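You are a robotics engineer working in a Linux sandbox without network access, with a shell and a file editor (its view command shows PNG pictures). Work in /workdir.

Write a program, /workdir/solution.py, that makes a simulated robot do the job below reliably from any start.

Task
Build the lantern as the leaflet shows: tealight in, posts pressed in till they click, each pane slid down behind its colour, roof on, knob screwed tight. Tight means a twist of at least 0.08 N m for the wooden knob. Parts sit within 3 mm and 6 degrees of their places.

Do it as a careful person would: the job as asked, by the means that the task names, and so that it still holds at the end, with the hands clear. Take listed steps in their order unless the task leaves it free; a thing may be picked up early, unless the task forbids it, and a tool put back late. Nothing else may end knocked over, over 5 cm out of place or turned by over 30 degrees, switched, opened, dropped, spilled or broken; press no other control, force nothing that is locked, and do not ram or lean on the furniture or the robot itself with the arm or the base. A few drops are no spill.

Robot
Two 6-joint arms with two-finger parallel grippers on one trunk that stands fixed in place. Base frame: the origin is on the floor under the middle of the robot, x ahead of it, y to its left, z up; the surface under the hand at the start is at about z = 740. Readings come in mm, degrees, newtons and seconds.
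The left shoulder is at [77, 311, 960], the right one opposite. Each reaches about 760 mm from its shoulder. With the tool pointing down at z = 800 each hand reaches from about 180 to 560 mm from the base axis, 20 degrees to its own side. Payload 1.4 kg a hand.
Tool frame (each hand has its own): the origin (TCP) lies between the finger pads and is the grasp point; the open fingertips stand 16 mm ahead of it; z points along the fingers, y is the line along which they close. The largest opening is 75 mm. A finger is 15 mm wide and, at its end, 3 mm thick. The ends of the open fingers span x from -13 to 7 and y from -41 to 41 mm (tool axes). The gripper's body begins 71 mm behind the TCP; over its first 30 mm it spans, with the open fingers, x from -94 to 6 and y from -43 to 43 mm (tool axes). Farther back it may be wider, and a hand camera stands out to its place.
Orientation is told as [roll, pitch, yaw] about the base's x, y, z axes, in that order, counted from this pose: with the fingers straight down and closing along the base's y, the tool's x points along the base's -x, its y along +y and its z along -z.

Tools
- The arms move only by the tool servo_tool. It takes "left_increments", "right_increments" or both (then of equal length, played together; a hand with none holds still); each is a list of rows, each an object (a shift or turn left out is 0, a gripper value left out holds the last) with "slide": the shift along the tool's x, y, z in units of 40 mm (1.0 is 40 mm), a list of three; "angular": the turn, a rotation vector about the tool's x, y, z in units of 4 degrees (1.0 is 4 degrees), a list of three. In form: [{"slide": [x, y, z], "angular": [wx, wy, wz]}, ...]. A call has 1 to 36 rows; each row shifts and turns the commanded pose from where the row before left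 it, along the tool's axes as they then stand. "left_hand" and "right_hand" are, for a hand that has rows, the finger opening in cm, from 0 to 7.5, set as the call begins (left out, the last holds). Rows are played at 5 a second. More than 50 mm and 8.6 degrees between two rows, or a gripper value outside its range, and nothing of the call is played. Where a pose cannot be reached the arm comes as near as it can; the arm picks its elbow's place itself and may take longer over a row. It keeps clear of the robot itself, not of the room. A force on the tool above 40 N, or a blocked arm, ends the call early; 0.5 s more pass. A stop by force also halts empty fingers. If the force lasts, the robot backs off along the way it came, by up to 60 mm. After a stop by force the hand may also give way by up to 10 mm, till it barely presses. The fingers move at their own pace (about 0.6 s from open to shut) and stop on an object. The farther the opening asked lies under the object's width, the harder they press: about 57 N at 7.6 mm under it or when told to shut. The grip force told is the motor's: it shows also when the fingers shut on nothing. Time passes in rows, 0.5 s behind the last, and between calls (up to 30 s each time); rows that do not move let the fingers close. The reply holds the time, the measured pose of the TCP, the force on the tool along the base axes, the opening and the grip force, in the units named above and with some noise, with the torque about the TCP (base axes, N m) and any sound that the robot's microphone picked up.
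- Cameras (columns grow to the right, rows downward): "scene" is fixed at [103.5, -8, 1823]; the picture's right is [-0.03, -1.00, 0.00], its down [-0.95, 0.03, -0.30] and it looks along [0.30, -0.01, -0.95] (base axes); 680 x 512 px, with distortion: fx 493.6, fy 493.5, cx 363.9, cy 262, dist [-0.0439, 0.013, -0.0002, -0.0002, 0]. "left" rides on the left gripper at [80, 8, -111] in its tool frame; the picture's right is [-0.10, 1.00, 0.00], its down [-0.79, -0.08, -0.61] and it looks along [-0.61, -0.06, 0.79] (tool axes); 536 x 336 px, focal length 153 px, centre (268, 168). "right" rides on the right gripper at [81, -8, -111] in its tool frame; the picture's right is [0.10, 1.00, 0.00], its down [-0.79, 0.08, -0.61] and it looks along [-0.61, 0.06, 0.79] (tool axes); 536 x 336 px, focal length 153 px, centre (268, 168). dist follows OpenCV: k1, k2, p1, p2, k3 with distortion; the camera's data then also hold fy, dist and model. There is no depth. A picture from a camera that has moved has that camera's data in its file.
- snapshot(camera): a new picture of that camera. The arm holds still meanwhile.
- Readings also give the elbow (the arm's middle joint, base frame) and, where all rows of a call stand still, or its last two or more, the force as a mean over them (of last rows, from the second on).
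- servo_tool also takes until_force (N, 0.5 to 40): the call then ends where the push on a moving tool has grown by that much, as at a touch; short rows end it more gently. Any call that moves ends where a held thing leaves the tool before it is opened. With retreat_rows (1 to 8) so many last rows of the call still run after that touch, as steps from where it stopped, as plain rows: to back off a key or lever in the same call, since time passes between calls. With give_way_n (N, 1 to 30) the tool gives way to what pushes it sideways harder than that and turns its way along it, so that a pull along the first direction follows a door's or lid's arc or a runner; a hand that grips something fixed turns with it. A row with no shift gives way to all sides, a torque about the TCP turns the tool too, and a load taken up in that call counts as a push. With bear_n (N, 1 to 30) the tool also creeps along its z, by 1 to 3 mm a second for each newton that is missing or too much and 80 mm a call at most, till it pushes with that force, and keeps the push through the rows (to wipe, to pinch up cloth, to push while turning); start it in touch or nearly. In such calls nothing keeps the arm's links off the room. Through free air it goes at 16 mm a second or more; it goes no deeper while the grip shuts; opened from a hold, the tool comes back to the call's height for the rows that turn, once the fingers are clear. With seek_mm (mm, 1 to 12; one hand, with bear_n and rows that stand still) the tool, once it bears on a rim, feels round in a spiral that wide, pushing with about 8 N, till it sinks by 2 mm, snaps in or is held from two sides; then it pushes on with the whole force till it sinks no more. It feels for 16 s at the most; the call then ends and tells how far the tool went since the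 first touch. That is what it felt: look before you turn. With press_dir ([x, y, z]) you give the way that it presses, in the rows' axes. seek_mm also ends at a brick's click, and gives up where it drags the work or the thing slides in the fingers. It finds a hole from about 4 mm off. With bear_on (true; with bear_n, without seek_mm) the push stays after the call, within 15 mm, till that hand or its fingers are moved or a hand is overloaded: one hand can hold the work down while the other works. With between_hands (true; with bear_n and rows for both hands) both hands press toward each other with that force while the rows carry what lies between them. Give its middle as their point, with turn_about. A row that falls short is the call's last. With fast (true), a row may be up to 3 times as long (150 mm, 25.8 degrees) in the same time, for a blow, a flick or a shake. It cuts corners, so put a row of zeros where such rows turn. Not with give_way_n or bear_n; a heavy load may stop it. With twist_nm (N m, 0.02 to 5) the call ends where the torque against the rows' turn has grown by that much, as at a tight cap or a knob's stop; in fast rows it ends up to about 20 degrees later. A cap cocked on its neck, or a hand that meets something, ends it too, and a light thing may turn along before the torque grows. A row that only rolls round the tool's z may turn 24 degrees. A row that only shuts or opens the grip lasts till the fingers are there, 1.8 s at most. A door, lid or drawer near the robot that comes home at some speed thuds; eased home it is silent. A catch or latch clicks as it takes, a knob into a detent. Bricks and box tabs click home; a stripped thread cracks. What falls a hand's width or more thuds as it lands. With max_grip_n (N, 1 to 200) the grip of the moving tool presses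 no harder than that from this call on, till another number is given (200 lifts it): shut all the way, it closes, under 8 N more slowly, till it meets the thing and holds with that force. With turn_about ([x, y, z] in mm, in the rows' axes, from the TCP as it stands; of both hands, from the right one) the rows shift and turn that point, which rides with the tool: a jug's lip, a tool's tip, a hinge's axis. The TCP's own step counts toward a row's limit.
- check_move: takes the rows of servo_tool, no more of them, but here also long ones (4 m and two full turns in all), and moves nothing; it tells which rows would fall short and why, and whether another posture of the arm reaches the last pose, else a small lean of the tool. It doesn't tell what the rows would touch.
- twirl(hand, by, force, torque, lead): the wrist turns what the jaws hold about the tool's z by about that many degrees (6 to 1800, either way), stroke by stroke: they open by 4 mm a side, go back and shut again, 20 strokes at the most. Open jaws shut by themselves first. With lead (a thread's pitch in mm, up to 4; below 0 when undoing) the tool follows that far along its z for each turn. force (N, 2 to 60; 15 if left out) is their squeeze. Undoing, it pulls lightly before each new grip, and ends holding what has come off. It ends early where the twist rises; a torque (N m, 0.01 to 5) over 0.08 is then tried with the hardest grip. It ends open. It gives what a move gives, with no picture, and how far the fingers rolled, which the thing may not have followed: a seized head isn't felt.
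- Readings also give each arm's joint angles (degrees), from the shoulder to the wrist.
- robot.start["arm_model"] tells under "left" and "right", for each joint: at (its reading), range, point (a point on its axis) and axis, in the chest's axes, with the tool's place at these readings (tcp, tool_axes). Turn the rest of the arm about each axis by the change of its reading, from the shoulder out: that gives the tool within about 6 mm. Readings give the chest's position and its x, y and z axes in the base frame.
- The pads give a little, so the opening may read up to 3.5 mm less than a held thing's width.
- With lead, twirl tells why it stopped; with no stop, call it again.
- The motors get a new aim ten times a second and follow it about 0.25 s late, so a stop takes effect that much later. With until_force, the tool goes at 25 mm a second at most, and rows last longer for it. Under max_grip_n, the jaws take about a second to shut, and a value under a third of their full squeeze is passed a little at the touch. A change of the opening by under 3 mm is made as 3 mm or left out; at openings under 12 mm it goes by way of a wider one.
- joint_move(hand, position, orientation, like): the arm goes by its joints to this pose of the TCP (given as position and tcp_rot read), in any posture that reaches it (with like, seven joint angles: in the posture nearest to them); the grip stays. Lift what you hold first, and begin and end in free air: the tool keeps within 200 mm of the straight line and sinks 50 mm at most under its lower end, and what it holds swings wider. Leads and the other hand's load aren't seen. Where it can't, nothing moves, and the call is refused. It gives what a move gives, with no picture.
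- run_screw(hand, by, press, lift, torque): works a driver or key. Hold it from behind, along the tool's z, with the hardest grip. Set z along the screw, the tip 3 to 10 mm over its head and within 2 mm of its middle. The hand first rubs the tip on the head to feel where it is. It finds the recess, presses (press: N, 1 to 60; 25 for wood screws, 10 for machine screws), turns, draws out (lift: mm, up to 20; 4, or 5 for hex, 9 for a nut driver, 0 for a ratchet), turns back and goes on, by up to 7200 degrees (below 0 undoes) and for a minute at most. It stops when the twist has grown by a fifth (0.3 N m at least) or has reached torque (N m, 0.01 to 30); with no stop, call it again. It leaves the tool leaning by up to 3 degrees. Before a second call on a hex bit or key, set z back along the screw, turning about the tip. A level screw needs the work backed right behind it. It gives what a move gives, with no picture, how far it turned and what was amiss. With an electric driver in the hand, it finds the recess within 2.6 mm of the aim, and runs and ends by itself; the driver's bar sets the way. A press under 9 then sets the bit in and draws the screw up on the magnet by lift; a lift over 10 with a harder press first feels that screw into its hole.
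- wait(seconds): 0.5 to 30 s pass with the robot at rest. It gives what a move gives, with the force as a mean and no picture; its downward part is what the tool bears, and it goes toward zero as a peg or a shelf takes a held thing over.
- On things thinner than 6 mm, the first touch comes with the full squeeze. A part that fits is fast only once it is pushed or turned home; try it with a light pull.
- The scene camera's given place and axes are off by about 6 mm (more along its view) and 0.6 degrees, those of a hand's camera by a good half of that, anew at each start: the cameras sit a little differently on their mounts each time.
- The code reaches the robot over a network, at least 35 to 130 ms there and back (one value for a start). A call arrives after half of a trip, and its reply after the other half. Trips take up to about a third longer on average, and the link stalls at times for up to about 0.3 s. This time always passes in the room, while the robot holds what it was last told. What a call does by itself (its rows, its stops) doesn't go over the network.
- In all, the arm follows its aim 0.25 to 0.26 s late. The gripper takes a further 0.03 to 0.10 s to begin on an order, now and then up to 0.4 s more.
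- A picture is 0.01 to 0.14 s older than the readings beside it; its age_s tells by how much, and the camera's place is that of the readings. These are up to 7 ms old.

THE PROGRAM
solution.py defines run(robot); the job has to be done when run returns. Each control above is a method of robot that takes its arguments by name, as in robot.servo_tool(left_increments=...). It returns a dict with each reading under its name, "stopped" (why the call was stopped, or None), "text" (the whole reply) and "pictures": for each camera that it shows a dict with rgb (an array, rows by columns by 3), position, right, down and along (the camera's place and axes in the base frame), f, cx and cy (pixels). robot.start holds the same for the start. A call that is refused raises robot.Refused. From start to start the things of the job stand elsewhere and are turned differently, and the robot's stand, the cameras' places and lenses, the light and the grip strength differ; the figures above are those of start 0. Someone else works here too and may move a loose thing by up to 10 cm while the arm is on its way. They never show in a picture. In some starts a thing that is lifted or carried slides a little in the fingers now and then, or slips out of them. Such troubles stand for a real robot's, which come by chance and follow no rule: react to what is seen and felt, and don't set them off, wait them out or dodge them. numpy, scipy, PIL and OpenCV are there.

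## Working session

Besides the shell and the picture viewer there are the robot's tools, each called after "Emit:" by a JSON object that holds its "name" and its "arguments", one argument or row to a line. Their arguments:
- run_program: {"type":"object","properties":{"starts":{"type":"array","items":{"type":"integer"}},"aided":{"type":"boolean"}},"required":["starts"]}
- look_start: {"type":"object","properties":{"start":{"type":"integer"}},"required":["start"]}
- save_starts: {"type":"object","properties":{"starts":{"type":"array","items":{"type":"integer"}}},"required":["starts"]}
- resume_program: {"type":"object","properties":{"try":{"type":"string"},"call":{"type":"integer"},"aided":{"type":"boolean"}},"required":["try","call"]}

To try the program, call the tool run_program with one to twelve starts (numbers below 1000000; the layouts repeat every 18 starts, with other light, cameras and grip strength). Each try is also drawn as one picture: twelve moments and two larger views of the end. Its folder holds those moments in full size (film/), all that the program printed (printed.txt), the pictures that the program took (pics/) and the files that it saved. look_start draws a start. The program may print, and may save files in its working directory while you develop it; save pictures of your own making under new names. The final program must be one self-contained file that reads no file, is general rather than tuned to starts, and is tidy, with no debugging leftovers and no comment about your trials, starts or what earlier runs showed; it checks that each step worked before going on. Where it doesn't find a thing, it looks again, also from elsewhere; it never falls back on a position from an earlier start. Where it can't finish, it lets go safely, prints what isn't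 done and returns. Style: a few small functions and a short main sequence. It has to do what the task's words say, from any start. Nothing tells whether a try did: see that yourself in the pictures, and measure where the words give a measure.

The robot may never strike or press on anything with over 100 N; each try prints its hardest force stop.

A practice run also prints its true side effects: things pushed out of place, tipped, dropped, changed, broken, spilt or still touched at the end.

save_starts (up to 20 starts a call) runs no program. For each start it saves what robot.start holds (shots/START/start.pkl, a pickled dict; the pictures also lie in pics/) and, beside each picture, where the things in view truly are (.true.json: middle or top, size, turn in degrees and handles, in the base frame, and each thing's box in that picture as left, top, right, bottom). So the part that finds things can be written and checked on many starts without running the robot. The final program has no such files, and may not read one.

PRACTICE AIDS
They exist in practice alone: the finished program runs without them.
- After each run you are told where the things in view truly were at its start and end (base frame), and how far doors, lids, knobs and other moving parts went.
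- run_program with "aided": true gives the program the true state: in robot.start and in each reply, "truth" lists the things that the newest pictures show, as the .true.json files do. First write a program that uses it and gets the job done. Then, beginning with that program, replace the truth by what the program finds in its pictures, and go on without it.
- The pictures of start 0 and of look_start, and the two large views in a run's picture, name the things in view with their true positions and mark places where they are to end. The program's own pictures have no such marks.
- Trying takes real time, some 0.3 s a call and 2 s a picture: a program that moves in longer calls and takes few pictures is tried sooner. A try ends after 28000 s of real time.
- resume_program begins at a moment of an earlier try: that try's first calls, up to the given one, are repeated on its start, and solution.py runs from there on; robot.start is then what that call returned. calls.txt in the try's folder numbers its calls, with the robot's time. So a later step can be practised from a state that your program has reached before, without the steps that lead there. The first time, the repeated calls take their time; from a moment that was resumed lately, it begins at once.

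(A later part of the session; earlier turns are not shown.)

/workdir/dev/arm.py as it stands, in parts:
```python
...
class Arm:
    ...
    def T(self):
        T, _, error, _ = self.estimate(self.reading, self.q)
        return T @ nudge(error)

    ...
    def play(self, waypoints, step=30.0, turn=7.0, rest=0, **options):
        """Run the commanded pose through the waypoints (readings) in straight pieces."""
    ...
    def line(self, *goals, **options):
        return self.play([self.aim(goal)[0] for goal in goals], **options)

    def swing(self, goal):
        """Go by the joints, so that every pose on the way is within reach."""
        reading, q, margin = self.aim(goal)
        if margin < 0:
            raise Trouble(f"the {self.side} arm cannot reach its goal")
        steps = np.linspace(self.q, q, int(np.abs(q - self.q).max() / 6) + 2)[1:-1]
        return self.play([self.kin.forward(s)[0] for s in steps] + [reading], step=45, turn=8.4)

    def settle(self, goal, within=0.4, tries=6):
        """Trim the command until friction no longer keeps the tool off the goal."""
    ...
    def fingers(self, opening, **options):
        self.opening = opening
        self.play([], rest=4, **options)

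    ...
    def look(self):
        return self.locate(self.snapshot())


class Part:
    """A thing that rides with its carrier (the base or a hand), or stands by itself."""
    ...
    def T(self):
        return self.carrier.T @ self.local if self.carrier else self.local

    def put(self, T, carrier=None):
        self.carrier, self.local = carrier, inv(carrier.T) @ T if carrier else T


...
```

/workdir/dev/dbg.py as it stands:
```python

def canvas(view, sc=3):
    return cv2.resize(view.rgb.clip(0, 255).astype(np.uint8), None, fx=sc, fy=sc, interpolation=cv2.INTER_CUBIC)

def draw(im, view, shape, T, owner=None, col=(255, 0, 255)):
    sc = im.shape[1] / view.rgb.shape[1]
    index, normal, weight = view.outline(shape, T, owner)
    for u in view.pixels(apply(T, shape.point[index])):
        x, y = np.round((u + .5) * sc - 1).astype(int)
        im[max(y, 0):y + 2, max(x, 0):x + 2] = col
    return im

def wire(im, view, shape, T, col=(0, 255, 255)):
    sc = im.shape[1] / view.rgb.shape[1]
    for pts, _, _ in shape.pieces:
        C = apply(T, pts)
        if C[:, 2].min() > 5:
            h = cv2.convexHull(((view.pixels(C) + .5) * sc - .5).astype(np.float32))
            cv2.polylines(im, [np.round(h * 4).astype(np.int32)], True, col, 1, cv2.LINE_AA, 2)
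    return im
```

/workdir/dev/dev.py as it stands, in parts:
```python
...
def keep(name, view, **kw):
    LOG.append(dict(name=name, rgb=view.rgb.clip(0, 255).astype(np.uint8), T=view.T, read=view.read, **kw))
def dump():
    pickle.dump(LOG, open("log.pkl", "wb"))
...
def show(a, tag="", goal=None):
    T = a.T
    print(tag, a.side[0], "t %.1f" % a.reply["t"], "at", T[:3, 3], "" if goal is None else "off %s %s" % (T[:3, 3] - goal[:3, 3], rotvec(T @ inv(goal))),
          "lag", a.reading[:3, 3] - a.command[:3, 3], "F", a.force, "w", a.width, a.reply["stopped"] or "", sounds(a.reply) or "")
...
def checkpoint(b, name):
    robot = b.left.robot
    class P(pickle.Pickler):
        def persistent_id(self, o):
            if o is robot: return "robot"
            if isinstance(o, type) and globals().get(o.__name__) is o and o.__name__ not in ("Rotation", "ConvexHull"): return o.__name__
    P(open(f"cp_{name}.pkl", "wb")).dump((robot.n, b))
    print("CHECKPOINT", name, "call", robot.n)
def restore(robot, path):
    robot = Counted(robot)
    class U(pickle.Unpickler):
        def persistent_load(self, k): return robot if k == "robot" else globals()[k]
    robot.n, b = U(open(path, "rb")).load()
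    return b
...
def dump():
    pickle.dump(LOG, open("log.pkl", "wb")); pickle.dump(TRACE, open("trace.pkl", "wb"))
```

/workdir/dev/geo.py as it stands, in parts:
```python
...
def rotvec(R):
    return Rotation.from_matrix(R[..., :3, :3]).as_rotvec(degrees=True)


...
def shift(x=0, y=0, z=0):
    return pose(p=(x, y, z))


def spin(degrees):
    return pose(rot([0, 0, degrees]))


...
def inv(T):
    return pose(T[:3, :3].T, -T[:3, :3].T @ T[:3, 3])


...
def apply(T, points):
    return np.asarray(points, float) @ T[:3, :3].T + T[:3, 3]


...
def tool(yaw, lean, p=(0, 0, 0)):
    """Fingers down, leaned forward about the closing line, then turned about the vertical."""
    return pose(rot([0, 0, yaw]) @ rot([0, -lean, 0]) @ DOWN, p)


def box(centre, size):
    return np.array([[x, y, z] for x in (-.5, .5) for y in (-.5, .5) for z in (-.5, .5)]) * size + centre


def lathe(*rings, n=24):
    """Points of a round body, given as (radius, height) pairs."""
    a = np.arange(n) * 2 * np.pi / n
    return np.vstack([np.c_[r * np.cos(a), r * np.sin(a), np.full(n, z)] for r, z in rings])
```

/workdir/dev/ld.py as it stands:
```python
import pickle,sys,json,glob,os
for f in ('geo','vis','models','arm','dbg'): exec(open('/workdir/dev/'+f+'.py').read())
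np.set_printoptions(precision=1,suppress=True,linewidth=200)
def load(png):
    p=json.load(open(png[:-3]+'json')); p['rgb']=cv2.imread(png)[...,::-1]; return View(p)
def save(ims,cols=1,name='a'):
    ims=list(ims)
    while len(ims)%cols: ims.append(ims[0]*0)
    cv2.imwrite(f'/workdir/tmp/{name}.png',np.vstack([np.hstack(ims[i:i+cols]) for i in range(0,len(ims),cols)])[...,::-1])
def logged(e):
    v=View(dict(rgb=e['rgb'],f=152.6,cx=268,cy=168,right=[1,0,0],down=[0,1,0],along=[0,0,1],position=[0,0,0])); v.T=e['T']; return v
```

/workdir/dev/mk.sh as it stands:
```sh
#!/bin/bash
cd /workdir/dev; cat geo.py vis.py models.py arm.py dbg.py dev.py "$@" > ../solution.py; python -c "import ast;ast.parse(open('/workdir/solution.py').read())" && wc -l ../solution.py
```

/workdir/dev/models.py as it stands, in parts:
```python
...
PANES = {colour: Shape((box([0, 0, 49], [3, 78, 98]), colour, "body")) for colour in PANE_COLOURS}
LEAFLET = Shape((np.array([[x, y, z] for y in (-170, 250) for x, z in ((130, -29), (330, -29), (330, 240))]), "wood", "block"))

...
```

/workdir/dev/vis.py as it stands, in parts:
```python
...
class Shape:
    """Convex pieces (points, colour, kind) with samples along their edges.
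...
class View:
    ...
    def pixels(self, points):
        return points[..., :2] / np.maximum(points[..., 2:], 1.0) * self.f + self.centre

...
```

View /workdir/tmp/a.png

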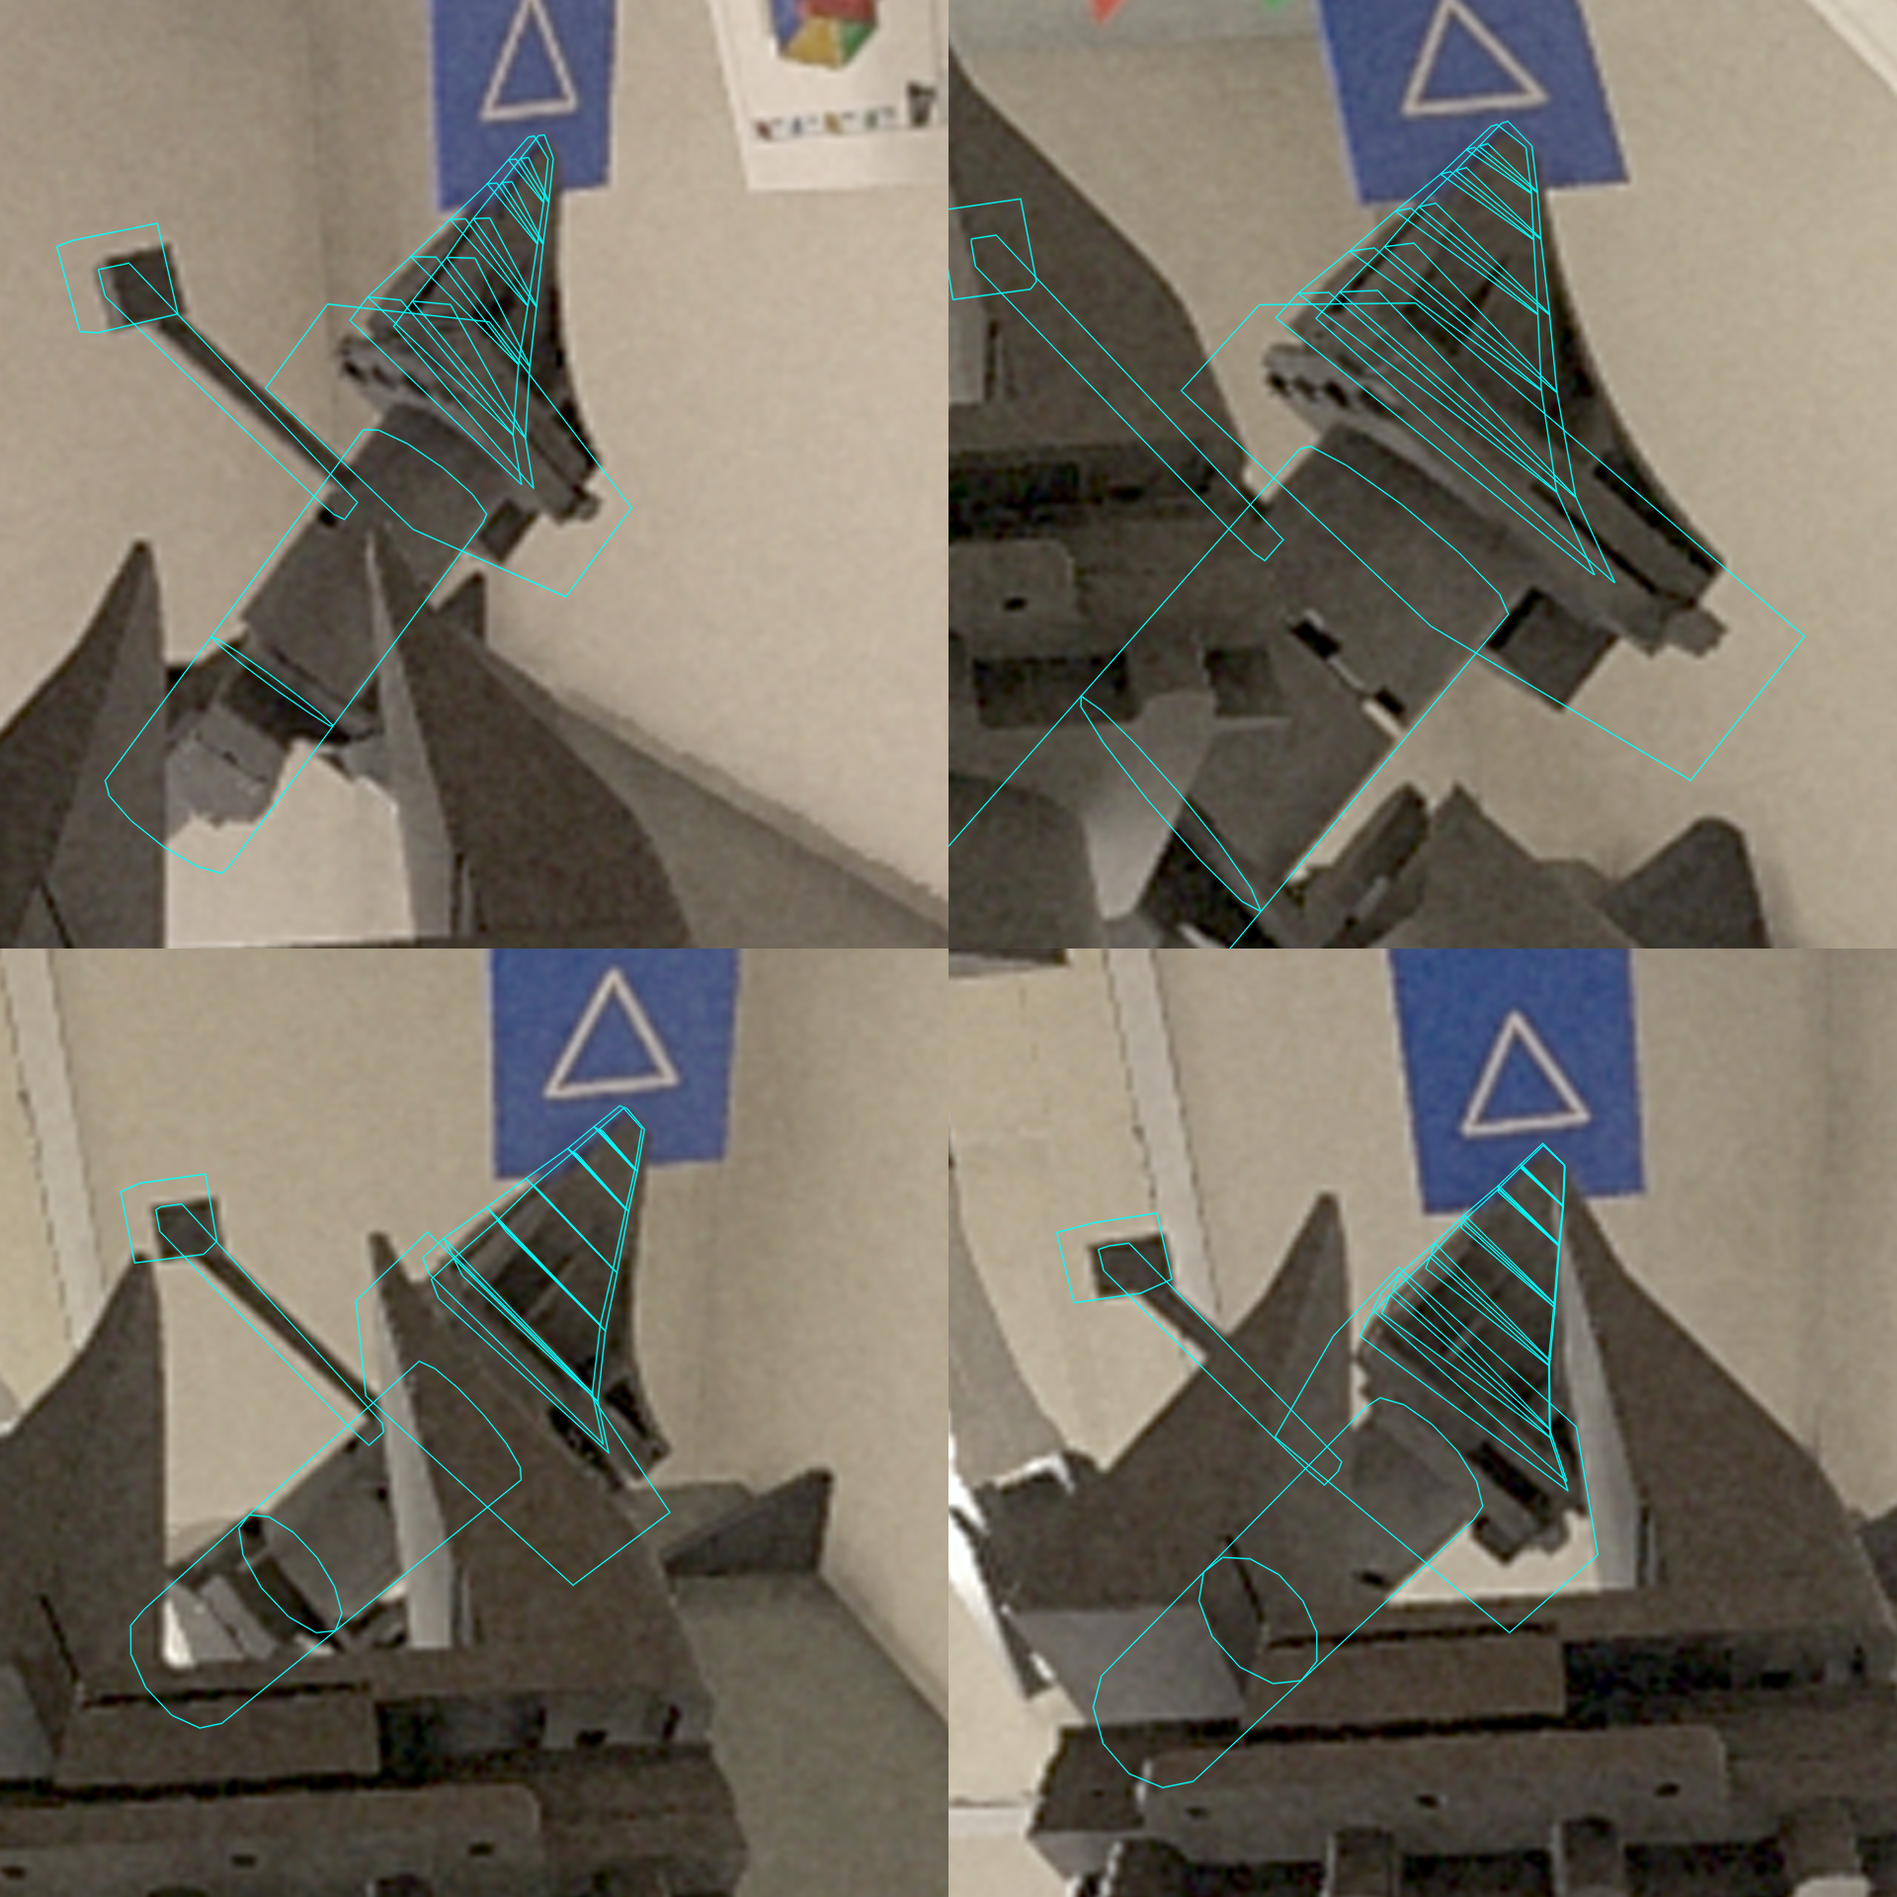

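```bash
cd /workdir/dev; cat > e8.py <<'E'

def run(robot):
    b = restore(robot, "/workdir/runs/009_start2/cp_posts.pkl"); L, R = b.left, b.right
    L.opening = 75
    for y, l, p in ((0, 10, (-60, 224, 90)), (0, 40, (-20, 224, 85)), (-60, 45, (-30, 190, 75)), (-90, 45, (-50, 200, 70)), (0, 55, (-90, 300, 70)),
                    (0, 45, (60, 370, 40)), (0, 48, (20, 420, 15)), (-60, 45, (10, 340, 35)), (0, 0, (40, 370, 25))):
        g = tool(y, l, p)
        L.line(shift(z=60) @ L.T); L.swing(shift(z=60) @ g); L.line(g); v = L.look(); keep("roof", v); show(L, "%.2f" % v.found, g)
    L.line(shift(z=120) @ L.T)
    for y, l, p in ((0, 0, (25, -390, 70)), (0, 35, (55, -390, 30)), (0, 45, (30, -420, 15)), (50, 40, (40, -370, 40))):
        g = tool(y, l, p)
        R.swing(shift(z=100) @ g); R.line(g); v = R.look(); keep("tea", v); show(R, "%.2f" % v.found, g); R.line(shift(z=100) @ g)
    dump()
E
./mk.sh ecom.py e8.py
```

```text
704 ../solution.py
```

Emit:
{"name": "resume_program", "arguments": {
  "try": "009_start2",
  "call": 136
}}

```text
start 2: the program crashed; ended at 175 s after 33 calls; force stops 0; side effects: none; picture: runs/011_start2/film.png
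truly, at the start (base frame, mm): beeswax tealight middle [510.0, -380.0, 756.0], turned -113.0 degrees; red glass pane middle [442.0, -265.0, 798.0], turned -90.0 degrees; blue glass pane middle [542.0, -150.0, 798.0], turned -90.0 degrees; yellow glass pane middle [442.0, -155.0, 798.0], turned -90.0 degrees; green glass pane middle [542.0, -260.0, 798.0], turned -90.0 degrees; lantern roof middle [434.0, 234.0, 777.0], turned -61.0 degrees; grooved lantern post middle [553.0, 325.0, 807.0], turned -90.0 degrees; grooved lantern post middle [553.0, 265.0, 807.0], turned -90.0 degrees; grooved lantern post middle [553.0, 205.0, 807.0], turned -90.0 degrees; grooved lantern post middle [553.0, 145.0, 807.0], turned -90.0 degrees; wooden knob middle [505.0, 380.0, 766.0], turned -90.0 degrees; purple moon cloth middle [418.0, 605.0, 763.0], its own corners [[350.0, 643.0, 740.0], [337.0, 532.0, 741.0], [557.0, 514.0, 740.0], [476.0, 714.0, 740.0]], 38% lying open; slate lantern base middle [485.0, 10.0, 759.0], turned -90.0 degrees; lantern board middle [485.0, 10.0, 752.0], turned -90.0 degrees
truly, at the end (base frame, mm): beeswax tealight middle [510.0, -380.0, 756.0], turned -113.0 degrees; red glass pane middle [442.0, -265.0, 798.0], turned -90.0 degrees; blue glass pane middle [542.0, -150.0, 798.0], turned -90.0 degrees; yellow glass pane middle [442.0, -155.0, 798.0], turned -90.0 degrees; green glass pane middle [542.0, -260.0, 798.0], turned -90.0 degrees; lantern roof middle [434.0, 234.0, 777.0], turned -61.0 degrees; grooved lantern post middle [441.0, 53.0, 814.0], turned -90.0 degrees; grooved lantern post middle [441.0, -35.0, 814.0], turned -90.0 degrees; grooved lantern post middle [529.0, 54.0, 814.0], turned -90.0 degrees; grooved lantern post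 middle [529.0, -34.0, 814.0], turned -90.0 degrees; wooden knob middle [505.0, 380.0, 766.0], turned -89.0 degrees; purple moon cloth middle [418.0, 605.0, 763.0], its own corners [[350.0, 643.0, 740.0], [337.0, 532.0, 741.0], [557.0, 514.0, 740.0], [476.0, 714.0, 740.0]], 38% lying open; slate lantern base middle [485.0, 10.0, 759.0], turned -90.0 degrees; lantern board middle [485.0, 10.0, 752.0], turned -90.0 degrees; lantern leaflet middle [724.0, 57.0, 873.0], turned -92.0 degrees
0.66 l t 142.1 at [-58.9 222.   90.1] off [ 1.1 -2.   0.1] [-0.6 -0.1  0.2] lag [ 1.8 -2.7 -0.9] F [-0.2  0.4  2.5] w 75.0  
0.65 l t 146.6 at [-20.3 222.   82.8] off [-0.3 -2.  -2.2] [-0.4  0.4 -0.2] lag [-0.1 -1.7 -2.4] F [-1.2 -0.2  3. ] w 75.0  
0.66 l t 151.4 at [-29.9 188.6  77.2] off [ 0.1 -1.4  2.2] [-0.2  0.   0.1] lag [-0.6 -1.5  2. ] F [-0.7  0.   2.4] w 75.0  
0.61 l t 155.9 at [-48.5 202.3  67. ] off [ 1.5  2.3 -3. ] [ 0.2 -0.1  0.1] lag [ 0.9  2.4 -3.9] F [ 0.  -0.2  3.2] w 75.0  
0.62 l t 161.7 at [-92.8 300.1  69.4] off [-2.8  0.1 -0.6] [-0.6 -0.  -0.2] lag [-0.7 -0.  -1. ] F [-0.4 -0.7  2.8] w 75.0  
0.95 l t 166.2 at [ 60.3 367.1  39.8] off [ 0.3 -2.9 -0.2] [-0.2  0.2  0.3] lag [ 0.1 -1.2 -0.5] F [ 0.5 -0.4  2.4] w 75.0  
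0.69 l t 169.4 at [ 24.2 422.2  16.7] off [4.2 2.2 1.7] [ 0.1 -0.6  0.4] lag [3.5 0.5 1.4] F [0.8 0.  3.7] w 75.0  
0.58 l t 174.3 at [  9.1 343.8  33.6] off [-0.9  3.8 -1.4] [-0.   0.3  0.4] lag [-0.3  1.6 -0.5] F [-0.3 -0.4  1.9] w 75.0  
Traceback (most recent call last):
  File "solution.py", line 699, in run
    L.line(shift(z=60) @ L.T); L.swing(shift(z=60) @ g); L.line(g); v = L.look(); keep("roof", v); show(L, "%.2f" % v.found, g)
                               ~~~~~~~^^^^^^^^^^^^^^^^^
  File "solution.py", line 445, in swing
    raise Trouble(f"the {self.side} arm cannot reach its goal")
<run_path>.Trouble: the left arm cannot reach its goal
```

```bash
cd /workdir/dev; sed -i 's/, (0, 0, (40, 370, 25))//; s/(0, 0, (25, -390, 70))/(0, 20, (25, -390, 70))/' e8.py; cat > tail.py <<'E'

_run = run
def run(robot):
    try:
        _run(robot)
    finally:
        dump()
E
sed -i 's/"\$@" >/"$@" tail.py >/' mk.sh; ./mk.sh ecom.py e8.py
```

```text
711 ../solution.py
```

Emit:
{"name": "resume_program", "arguments": {
  "try": "009_start2",
  "call": 136
}}

```text
start 2: the program ran to its end; ended at 194 s after 49 calls; force stops 0; side effects: none; picture: runs/012_start2/film.png
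truly, at the start (base frame, mm): beeswax tealight middle [510.0, -380.0, 756.0], turned -113.0 degrees; red glass pane middle [442.0, -265.0, 798.0], turned -90.0 degrees; blue glass pane middle [542.0, -150.0, 798.0], turned -90.0 degrees; yellow glass pane middle [442.0, -155.0, 798.0], turned -90.0 degrees; green glass pane middle [542.0, -260.0, 798.0], turned -90.0 degrees; lantern roof middle [434.0, 234.0, 777.0], turned -61.0 degrees; grooved lantern post middle [553.0, 325.0, 807.0], turned -90.0 degrees; grooved lantern post middle [553.0, 265.0, 807.0], turned -90.0 degrees; grooved lantern post middle [553.0, 205.0, 807.0], turned -90.0 degrees; grooved lantern post middle [553.0, 145.0, 807.0], turned -90.0 degrees; wooden knob middle [505.0, 380.0, 766.0], turned -90.0 degrees; purple moon cloth middle [418.0, 605.0, 763.0], its own corners [[350.0, 643.0, 740.0], [337.0, 532.0, 741.0], [557.0, 514.0, 740.0], [476.0, 714.0, 740.0]], 38% lying open; slate lantern base middle [485.0, 10.0, 759.0], turned -90.0 degrees; lantern board middle [485.0, 10.0, 752.0], turned -90.0 degrees
truly, at the end (base frame, mm): beeswax tealight middle [510.0, -380.0, 756.0], turned -113.0 degrees; red glass pane middle [442.0, -265.0, 798.0], turned -90.0 degrees; blue glass pane middle [542.0, -150.0, 798.0], turned -90.0 degrees; yellow glass pane middle [442.0, -155.0, 798.0], turned -90.0 degrees; green glass pane middle [542.0, -260.0, 798.0], turned -90.0 degrees; lantern roof middle [434.0, 234.0, 777.0], turned -61.0 degrees; grooved lantern post middle [441.0, 53.0, 814.0], turned -90.0 degrees; grooved lantern post middle [441.0, -35.0, 814.0], turned -90.0 degrees; grooved lantern post middle [529.0, 54.0, 814.0], turned -90.0 degrees; grooved lantern post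 middle [529.0, -34.0, 814.0], turned -90.0 degrees; wooden knob middle [505.0, 380.0, 766.0], turned -89.0 degrees; purple moon cloth middle [418.0, 605.0, 763.0], its own corners [[350.0, 643.0, 740.0], [337.0, 532.0, 741.0], [557.0, 514.0, 740.0], [476.0, 714.0, 740.0]], 38% lying open; slate lantern base middle [485.0, 10.0, 759.0], turned -90.0 degrees; lantern leaflet middle [724.0, 57.0, 873.0], turned -92.0 degrees; lantern board middle [485.0, 10.0, 752.0], turned -90.0 degrees
0.63 l t 142.1 at [-58.7 222.2  90.1] off [ 1.3 -1.8  0.1] [-0.7 -0.1  0.2] lag [ 2.  -2.7 -0.7] F [-0.1  0.3  2.5] w 75.0  
0.67 l t 146.5 at [-20.2 222.   82.4] off [-0.2 -2.  -2.6] [-0.6  0.4 -0.3] lag [ 0.  -1.7 -2.8] F [-1.2 -0.2  3. ] w 75.0  
0.64 l t 151.1 at [-29.2 189.4  76.5] off [ 0.8 -0.6  1.5] [0.1 0.1 0.2] lag [ 0.1 -0.9  1.1] F [-0.8  0.2  2.8] w 75.0  
0.64 l t 155.6 at [-48.2 201.8  66.9] off [ 1.8  1.8 -3.1] [ 0.1 -0.2  0.2] lag [ 1.1  2.1 -3.8] F [-2.1 -0.5  2.5] w 75.0  
0.56 l t 161.3 at [-92.  299.5  69.9] off [-2.  -0.5 -0.1] [-0.6 -0.1 -0.4] lag [-0.6 -0.5 -1.5] F [1.2 0.4 3.7] w 75.0  
0.93 l t 165.7 at [ 60.5 367.2  40.2] off [ 0.5 -2.8  0.2] [-0.2  0.1  0.3] lag [-0.1 -0.7 -0.7] F [-0.5 -1.1  2.8] w 75.0  
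0.73 l t 168.9 at [ 25.5 422.5  15.7] off [5.5 2.5 0.7] [ 0.1 -0.6  0.4] lag [4.8 0.4 1.1] F [-3.  -0.7  4.4] w 75.0  
0.57 l t 173.7 at [  9.9 343.6  33.6] off [-0.1  3.6 -1.4] [-0.   0.4  0.3] lag [ 0.3  1.8 -1.2] F [-1.7 -0.7  3.7] w 75.0  
0.52 r t 178.4 at [  25.9 -388.5   73.3] off [0.9 1.5 3.3] [ 0.3 -0.6 -0. ] lag [ 2.2 -0.8  0.3] F [1.5 0.2 2.5] w 75.0  
0.57 r t 183.0 at [  56.4 -390.5   29.6] off [ 1.4 -0.5 -0.4] [-0.3  0.2  0.1] lag [-0.8 -1.8  2. ] F [-0.3  0.9  2.3] w 75.0  
0.43 r t 187.2 at [  27.6 -422.2   17. ] off [-2.4 -2.2  2. ] [ 0.3  0.3 -0.3] lag [-2.5 -1.9  1.8] F [2.  0.3 2.3] w 75.0  
0.56 r t 192.2 at [  40.3 -373.3   42.7] off [ 0.3 -3.3  2.7] [-0.2 -0.1 -0.5] lag [-0.8 -2.4  3.4] F [0.2 0.1 2.6] w 75.0
```

```bash
cd /workdir/dev; python - <<'E'
exec(open('/workdir/dev/ld.py').read())
log=pickle.load(open('/workdir/runs/012_start2/log.pkl','rb'))
ims=[]
for i,e in enumerate(log):
    v=logged(e)
    P={0:(-51,224,10),1:(-51,224,10),2:(-51,224,10),3:(-51,224,10),4:(-51,224,10),5:(20,370,-3),6:(20,370,-3),7:(20,370,-3)}.get(i,(25,-390,-13))
    u=v.pixels(apply(inv(v.T),[P]))[0]; h=80 if i<5 else 40
    x0=int(np.clip(u[0]-h,0,536-2*h)); y0=int(np.clip(u[1]-h,0,336-2*h))
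    im=cv2.resize((255*(v.rgb[y0:y0+2*h,x0:x0+2*h]/255)**.75).astype(np.uint8),(480,480),interpolation=cv2.INTER_CUBIC); ims.append(im)
save(ims,4)
E
```

```text
(no output)
```

View /workdir/tmp/a.png

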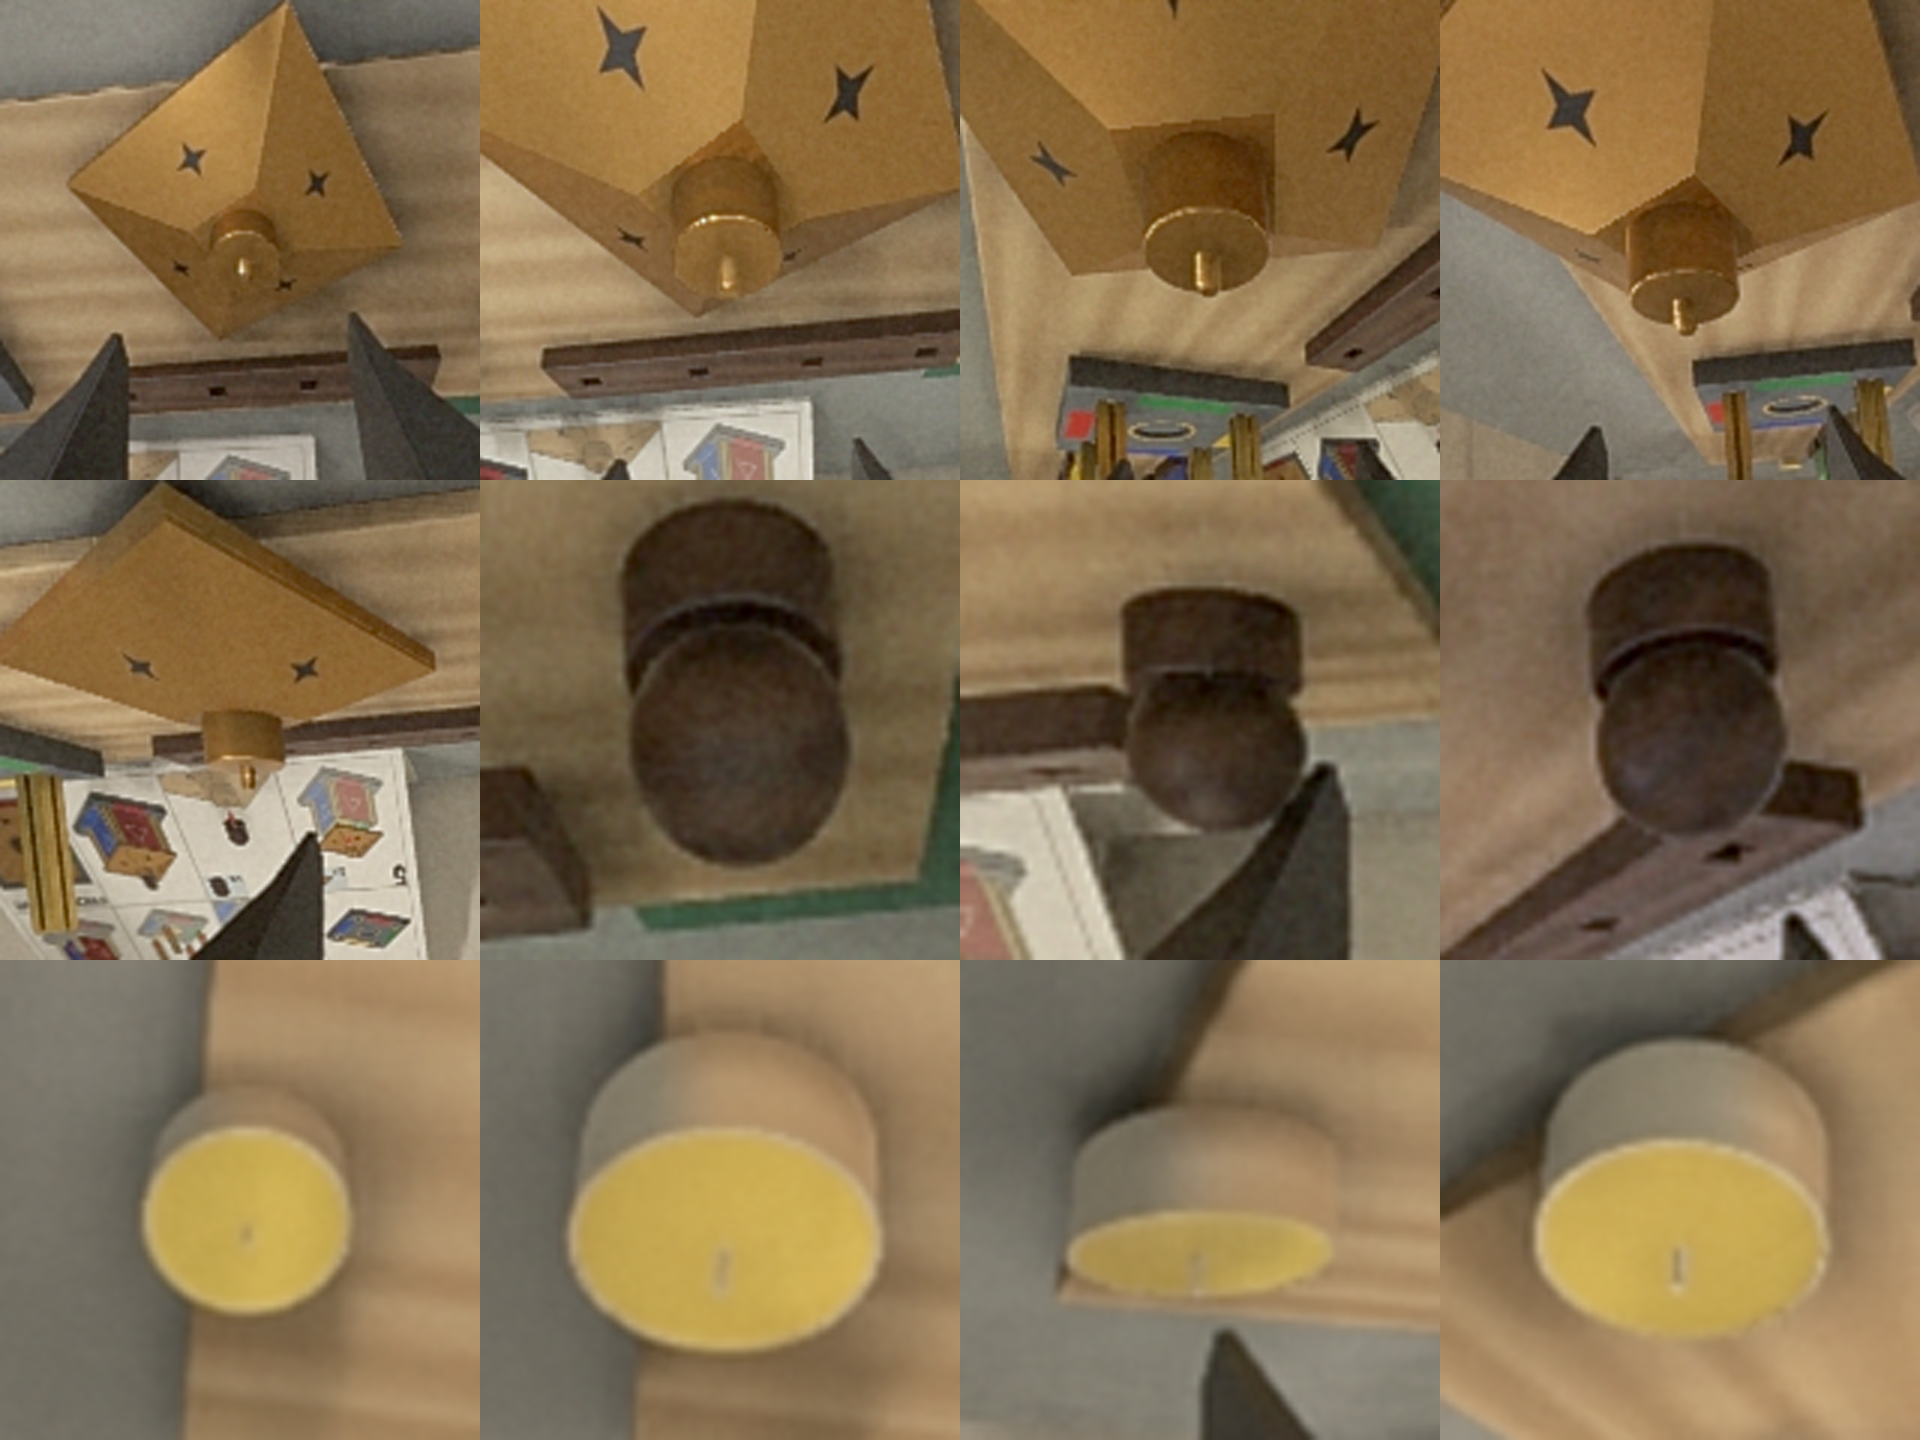

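```bash
cd /workdir/dev; cat > m11.py <<'E'
exec(open('/workdir/dev/ld.py').read())
log=pickle.load(open('/workdir/runs/012_start2/log.pkl','rb'))
def sq(h,z): return np.array([[h,h,z],[h,-h,z],[-h,-h,z],[-h,h,z]],float)
ROOF=Shape((np.vstack([sq(57,0),sq(57,7)]),"copper","body"),(np.vstack([sq(57,7),sq(14,35)]),"copper","body"),(lathe((12,35),(12,48)),"copper","body"),(lathe((2.5,48),(2.5,57)),"copper","body"))
a=np.radians(np.linspace(-50,88,9))
KNOB=Shape((lathe((13,0),(13,14)),"walnut","body"),(lathe(*zip(12*np.cos(a),22+12*np.sin(a))),"walnut","body"))
TEA=Shape((lathe((19.5,0),(19.5,15)),"wax","body"),(lathe((18.5,15)),"wax","patch"))
ims=[]
for i,e in enumerate(log):
    v=logged(e)
    S,P=(ROOF,shift(-51,224,-20)@spin(-61+90)) if i<5 else (KNOB,shift(20,370,-20)) if i<8 else (TEA,shift(25,-390,-20))
    u=v.pixels(apply(inv(v.T)@P,[[0,0,25 if i<5 else 12]]))[0]; h=100 if i<5 else 40
    x0=int(np.clip(u[0]-h,0,536-2*h)); y0=int(np.clip(u[1]-h,0,336-2*h)); sc=600/(2*h)
    v.rgb=255*(v.rgb/255)**.75; im=canvas(v,sc); wire(im,v,S,inv(v.T)@P)
    ims.append(im[int(y0*sc):int(y0*sc)+600,int(x0*sc):int(x0*sc)+600])
save([ims[i] for i in (0,1,2,3,4,5,6,7,9)],3)
E
python m11.py
```

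```text
(no output)
```

View /workdir/tmp/a.png

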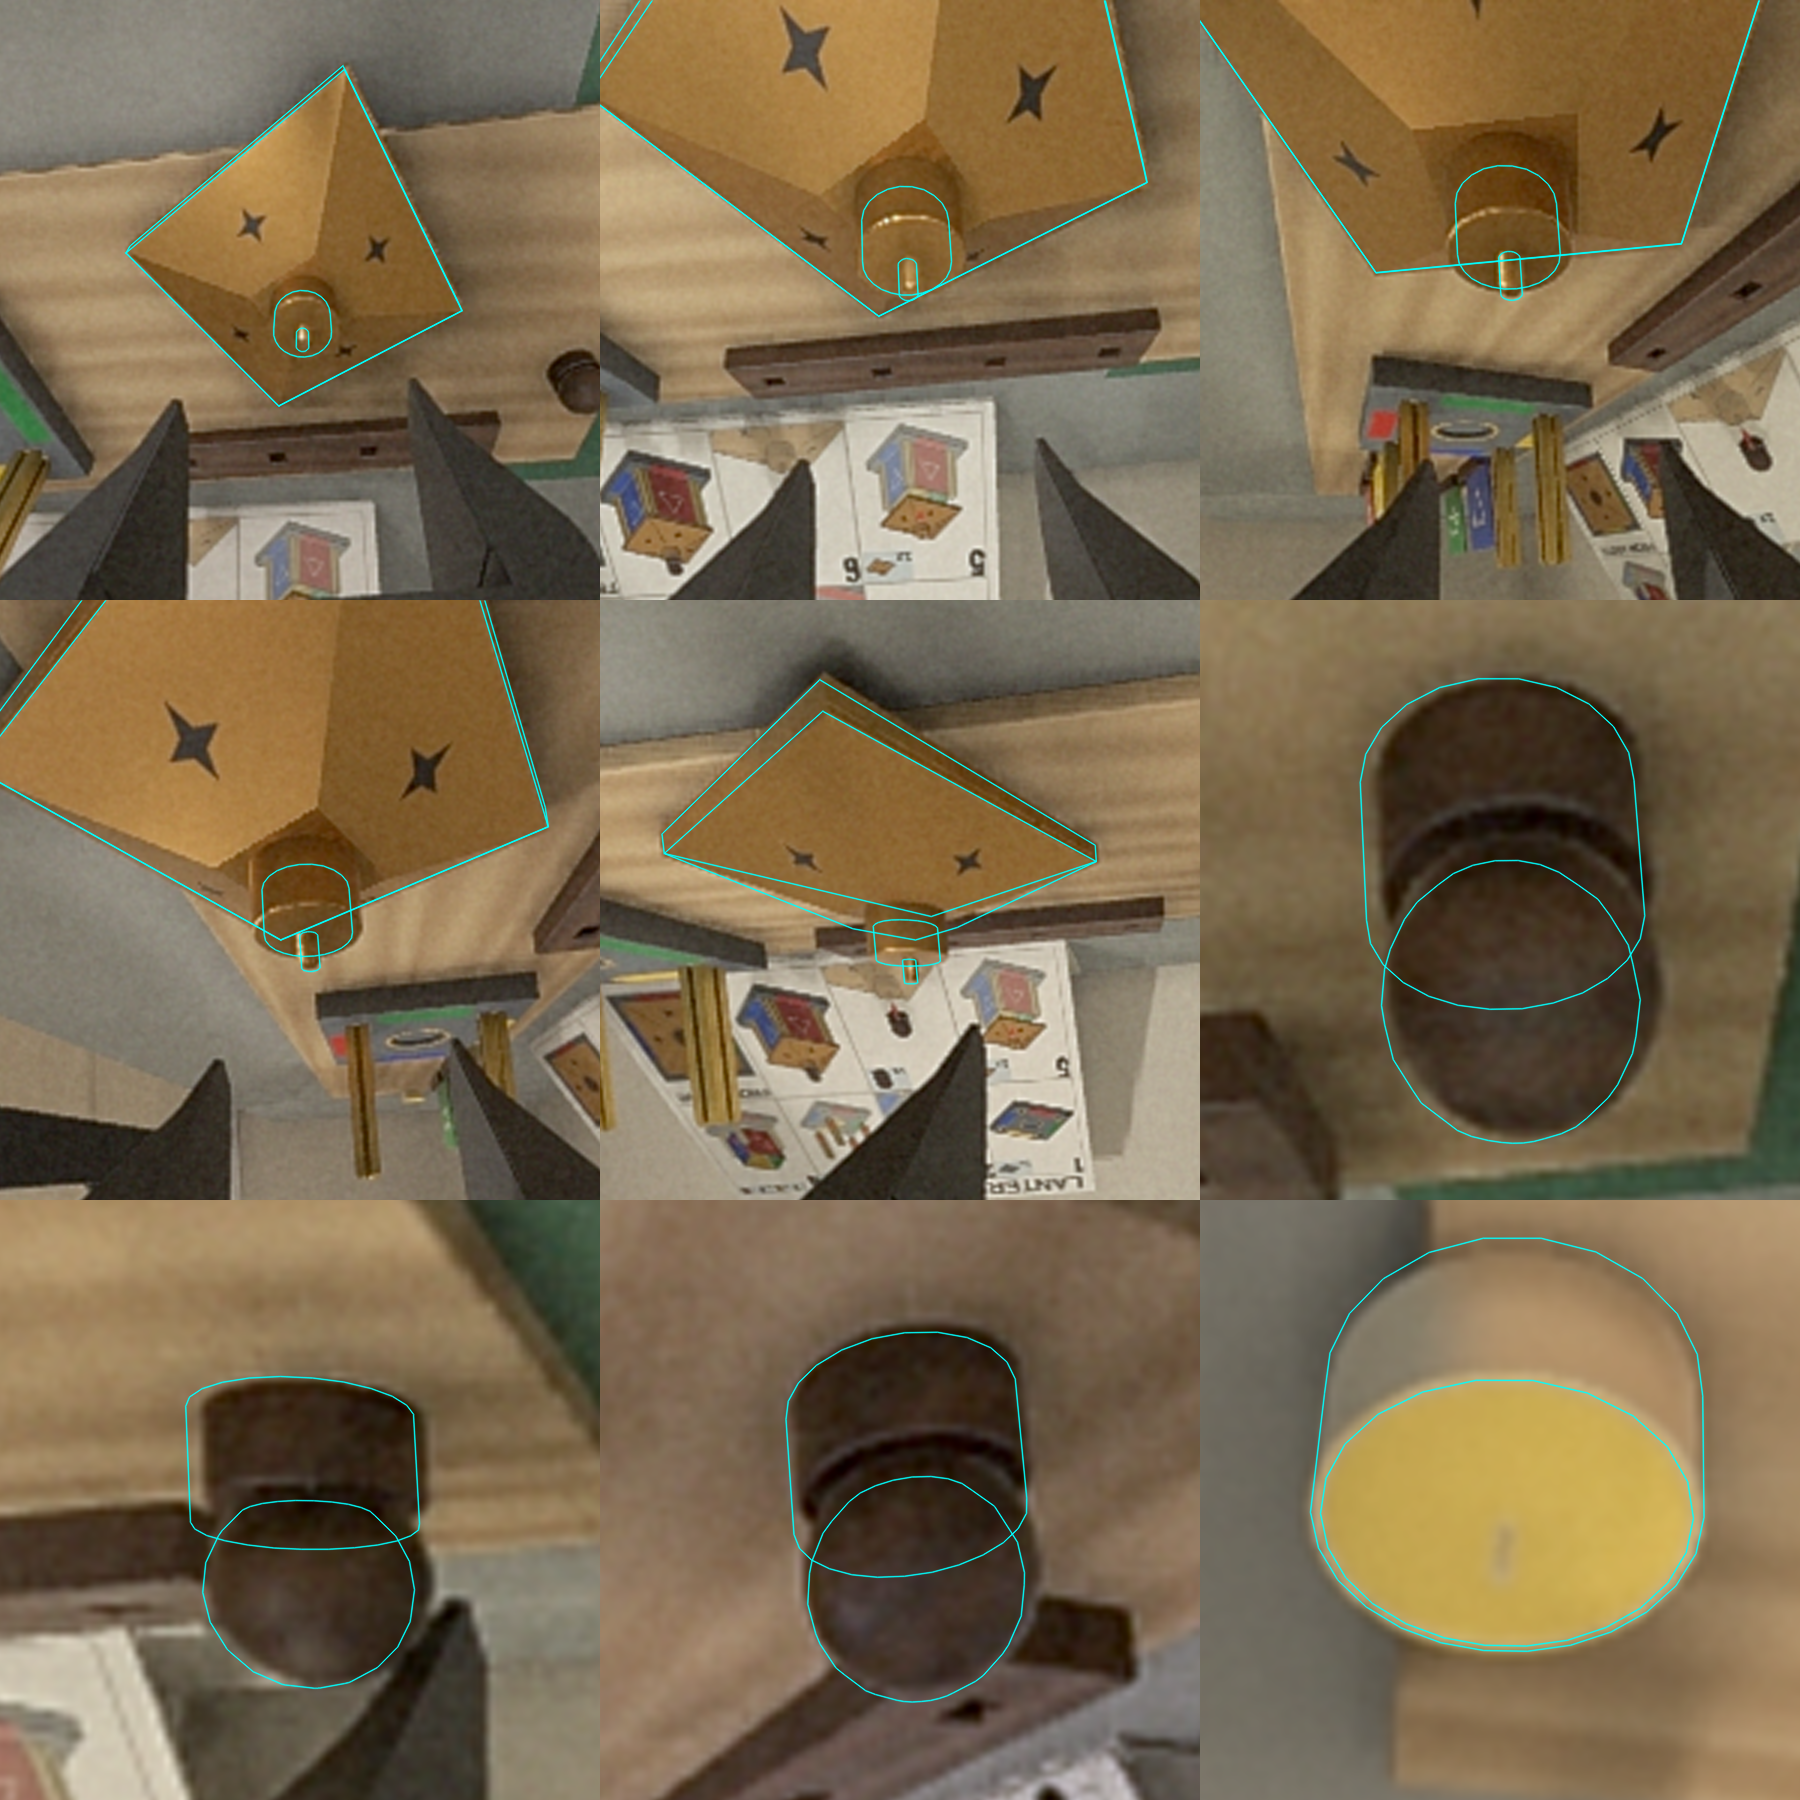

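```bash
cd /workdir/dev; python - <<'E'
s=open('models.py').read()
s=s.replace('LEAFLET = ','''ROOF = Shape((box([0, 0, 3.5], [114, 114, 7]), "copper", "body"),
             (np.vstack([box([0, 0, 7], [114, 114, 0]), box([0, 0, 29], [34, 34, 0])]), "copper", "body"),
             (lathe((14, 29), (14, 47)), "copper", "body"), (lathe((2.5, 47), (2.5, 57), n=8), "copper", "block"))
KNOB = Shape((lathe((13, 0), (13, 14)), "walnut", "body"),
             (lathe(*[(13 * np.cos(a), 21 + 13 * np.sin(a)) for a in np.radians(np.arange(-30, 90, 15))]), "walnut", "body"))
TEALIGHT = Shape((lathe((19.5, 0), (19.5, 14.9)), "wax", "block"), (lathe((18.6, 15), n=32), "wax", "patch"))
LEAFLET = ''')
open('models.py','w').write(s)
E
cat > e9.py <<'E'

def run(robot):
    b = restore(robot, "/workdir/runs/009_start2/cp_posts.pkl"); L, R = b.left, b.right
    roof = Part("roof", ROOF, shift(-51, 224, -20) @ spin(29)); knob = Part("knob", KNOB, shift(20, 370, -20)); b.parts += [roof, knob]
    L.opening = 55
    g = tool(-1, 50, (-51, 224, 24)) @ shift(z=0); g = shift(-4, 0, 0) @ g
    L.swing(shift(z=70) @ g); L.look(); L.line(shift(z=25) @ g); L.line(g, step=8); L.settle(g, .8, 2); keep("at", L.look(), P=roof.T, shape="ROOF")
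    L.fingers(0); show(L, "shut", g); roof.put(roof.T, L)
    L.line(shift(z=20) @ g, step=8); L.line(shift(z=150) @ g); L.play([], rest=3); show(L, "up"); print(L.reply["left_mean force"]); keep("up", L.look(), P=roof.T, shape="ROOF")
    G = lambda z, dx=0, dy=0: shift(dx, dy, z) @ b.base.T @ inv(roof.local)
    L.line(G(150)); keep("over", L.look(), P=roof.T, shape="ROOF")
    R.swing(tool(50, 45, (-130, -130, 200))); R.line(tool(60, 60, (-110, -90, 130))); keep("under", R.look(), P=roof.T, shape="ROOF")
    R.line(tool(0, 55, (-60, -110, 130))); keep("under", R.look(), P=roof.T, shape="ROOF")
    R.line(tool(20, 55, (-110, -110, 130)))
    L.line(G(106)); L.settle(G(106), .7, 3); keep("over", L.look(), P=roof.T, shape="ROOF"); keep("under", R.look(), P=roof.T, shape="ROOF")
    for dx, dy in ((0, 0), (0, 2), (0, -2), (0, 4), (0, -4), (2, 0), (-2, 0), (4, 0), (-4, 0), (0, 0)):
        L.line(G(106, dx, dy), step=6); L.settle(G(104, dx, dy), 0.7, 3); print("try", dx, dy); show(L, "  over", G(0))
        for i in range(5):
            L.play([shift(z=-3) @ L.command], step=1.5); print("   ", roof.T[:3, 3], rotvec(roof.T), "lag", L.reading[:3, 3] - L.command[:3, 3], L.force)
    L.play([L.reading]); L.fingers(50); roof.put(roof.T); print(roof.T)
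    L.line(shift(z=40) @ L.T); keep("free", L.look(), P=roof.T, shape="ROOF"); keep("free", R.look(), P=roof.T, shape="ROOF")
    g = tool(0, 40, (17, 370, -2))
    L.swing(shift(z=150) @ g); L.line(shift(z=40) @ g); L.look(); L.line(g, step=8); L.settle(g, .8, 2); keep("at", L.look(), P=knob.T, shape="KNOB")
    L.fingers(0); show(L, "shut", g); knob.put(knob.T, L)
    L.line(shift(z=200) @ g)
    g = shift(0, 0, 170) @ spin(15) @ inv(knob.local)
    L.swing(g); keep("over", L.look(), P=knob.T, shape="KNOB"); keep("over", R.look(), P=knob.T, shape="KNOB")
    checkpoint(b, "knob")
E
./mk.sh ecom.py e9.py
```

```text
732 ../solution.py
```

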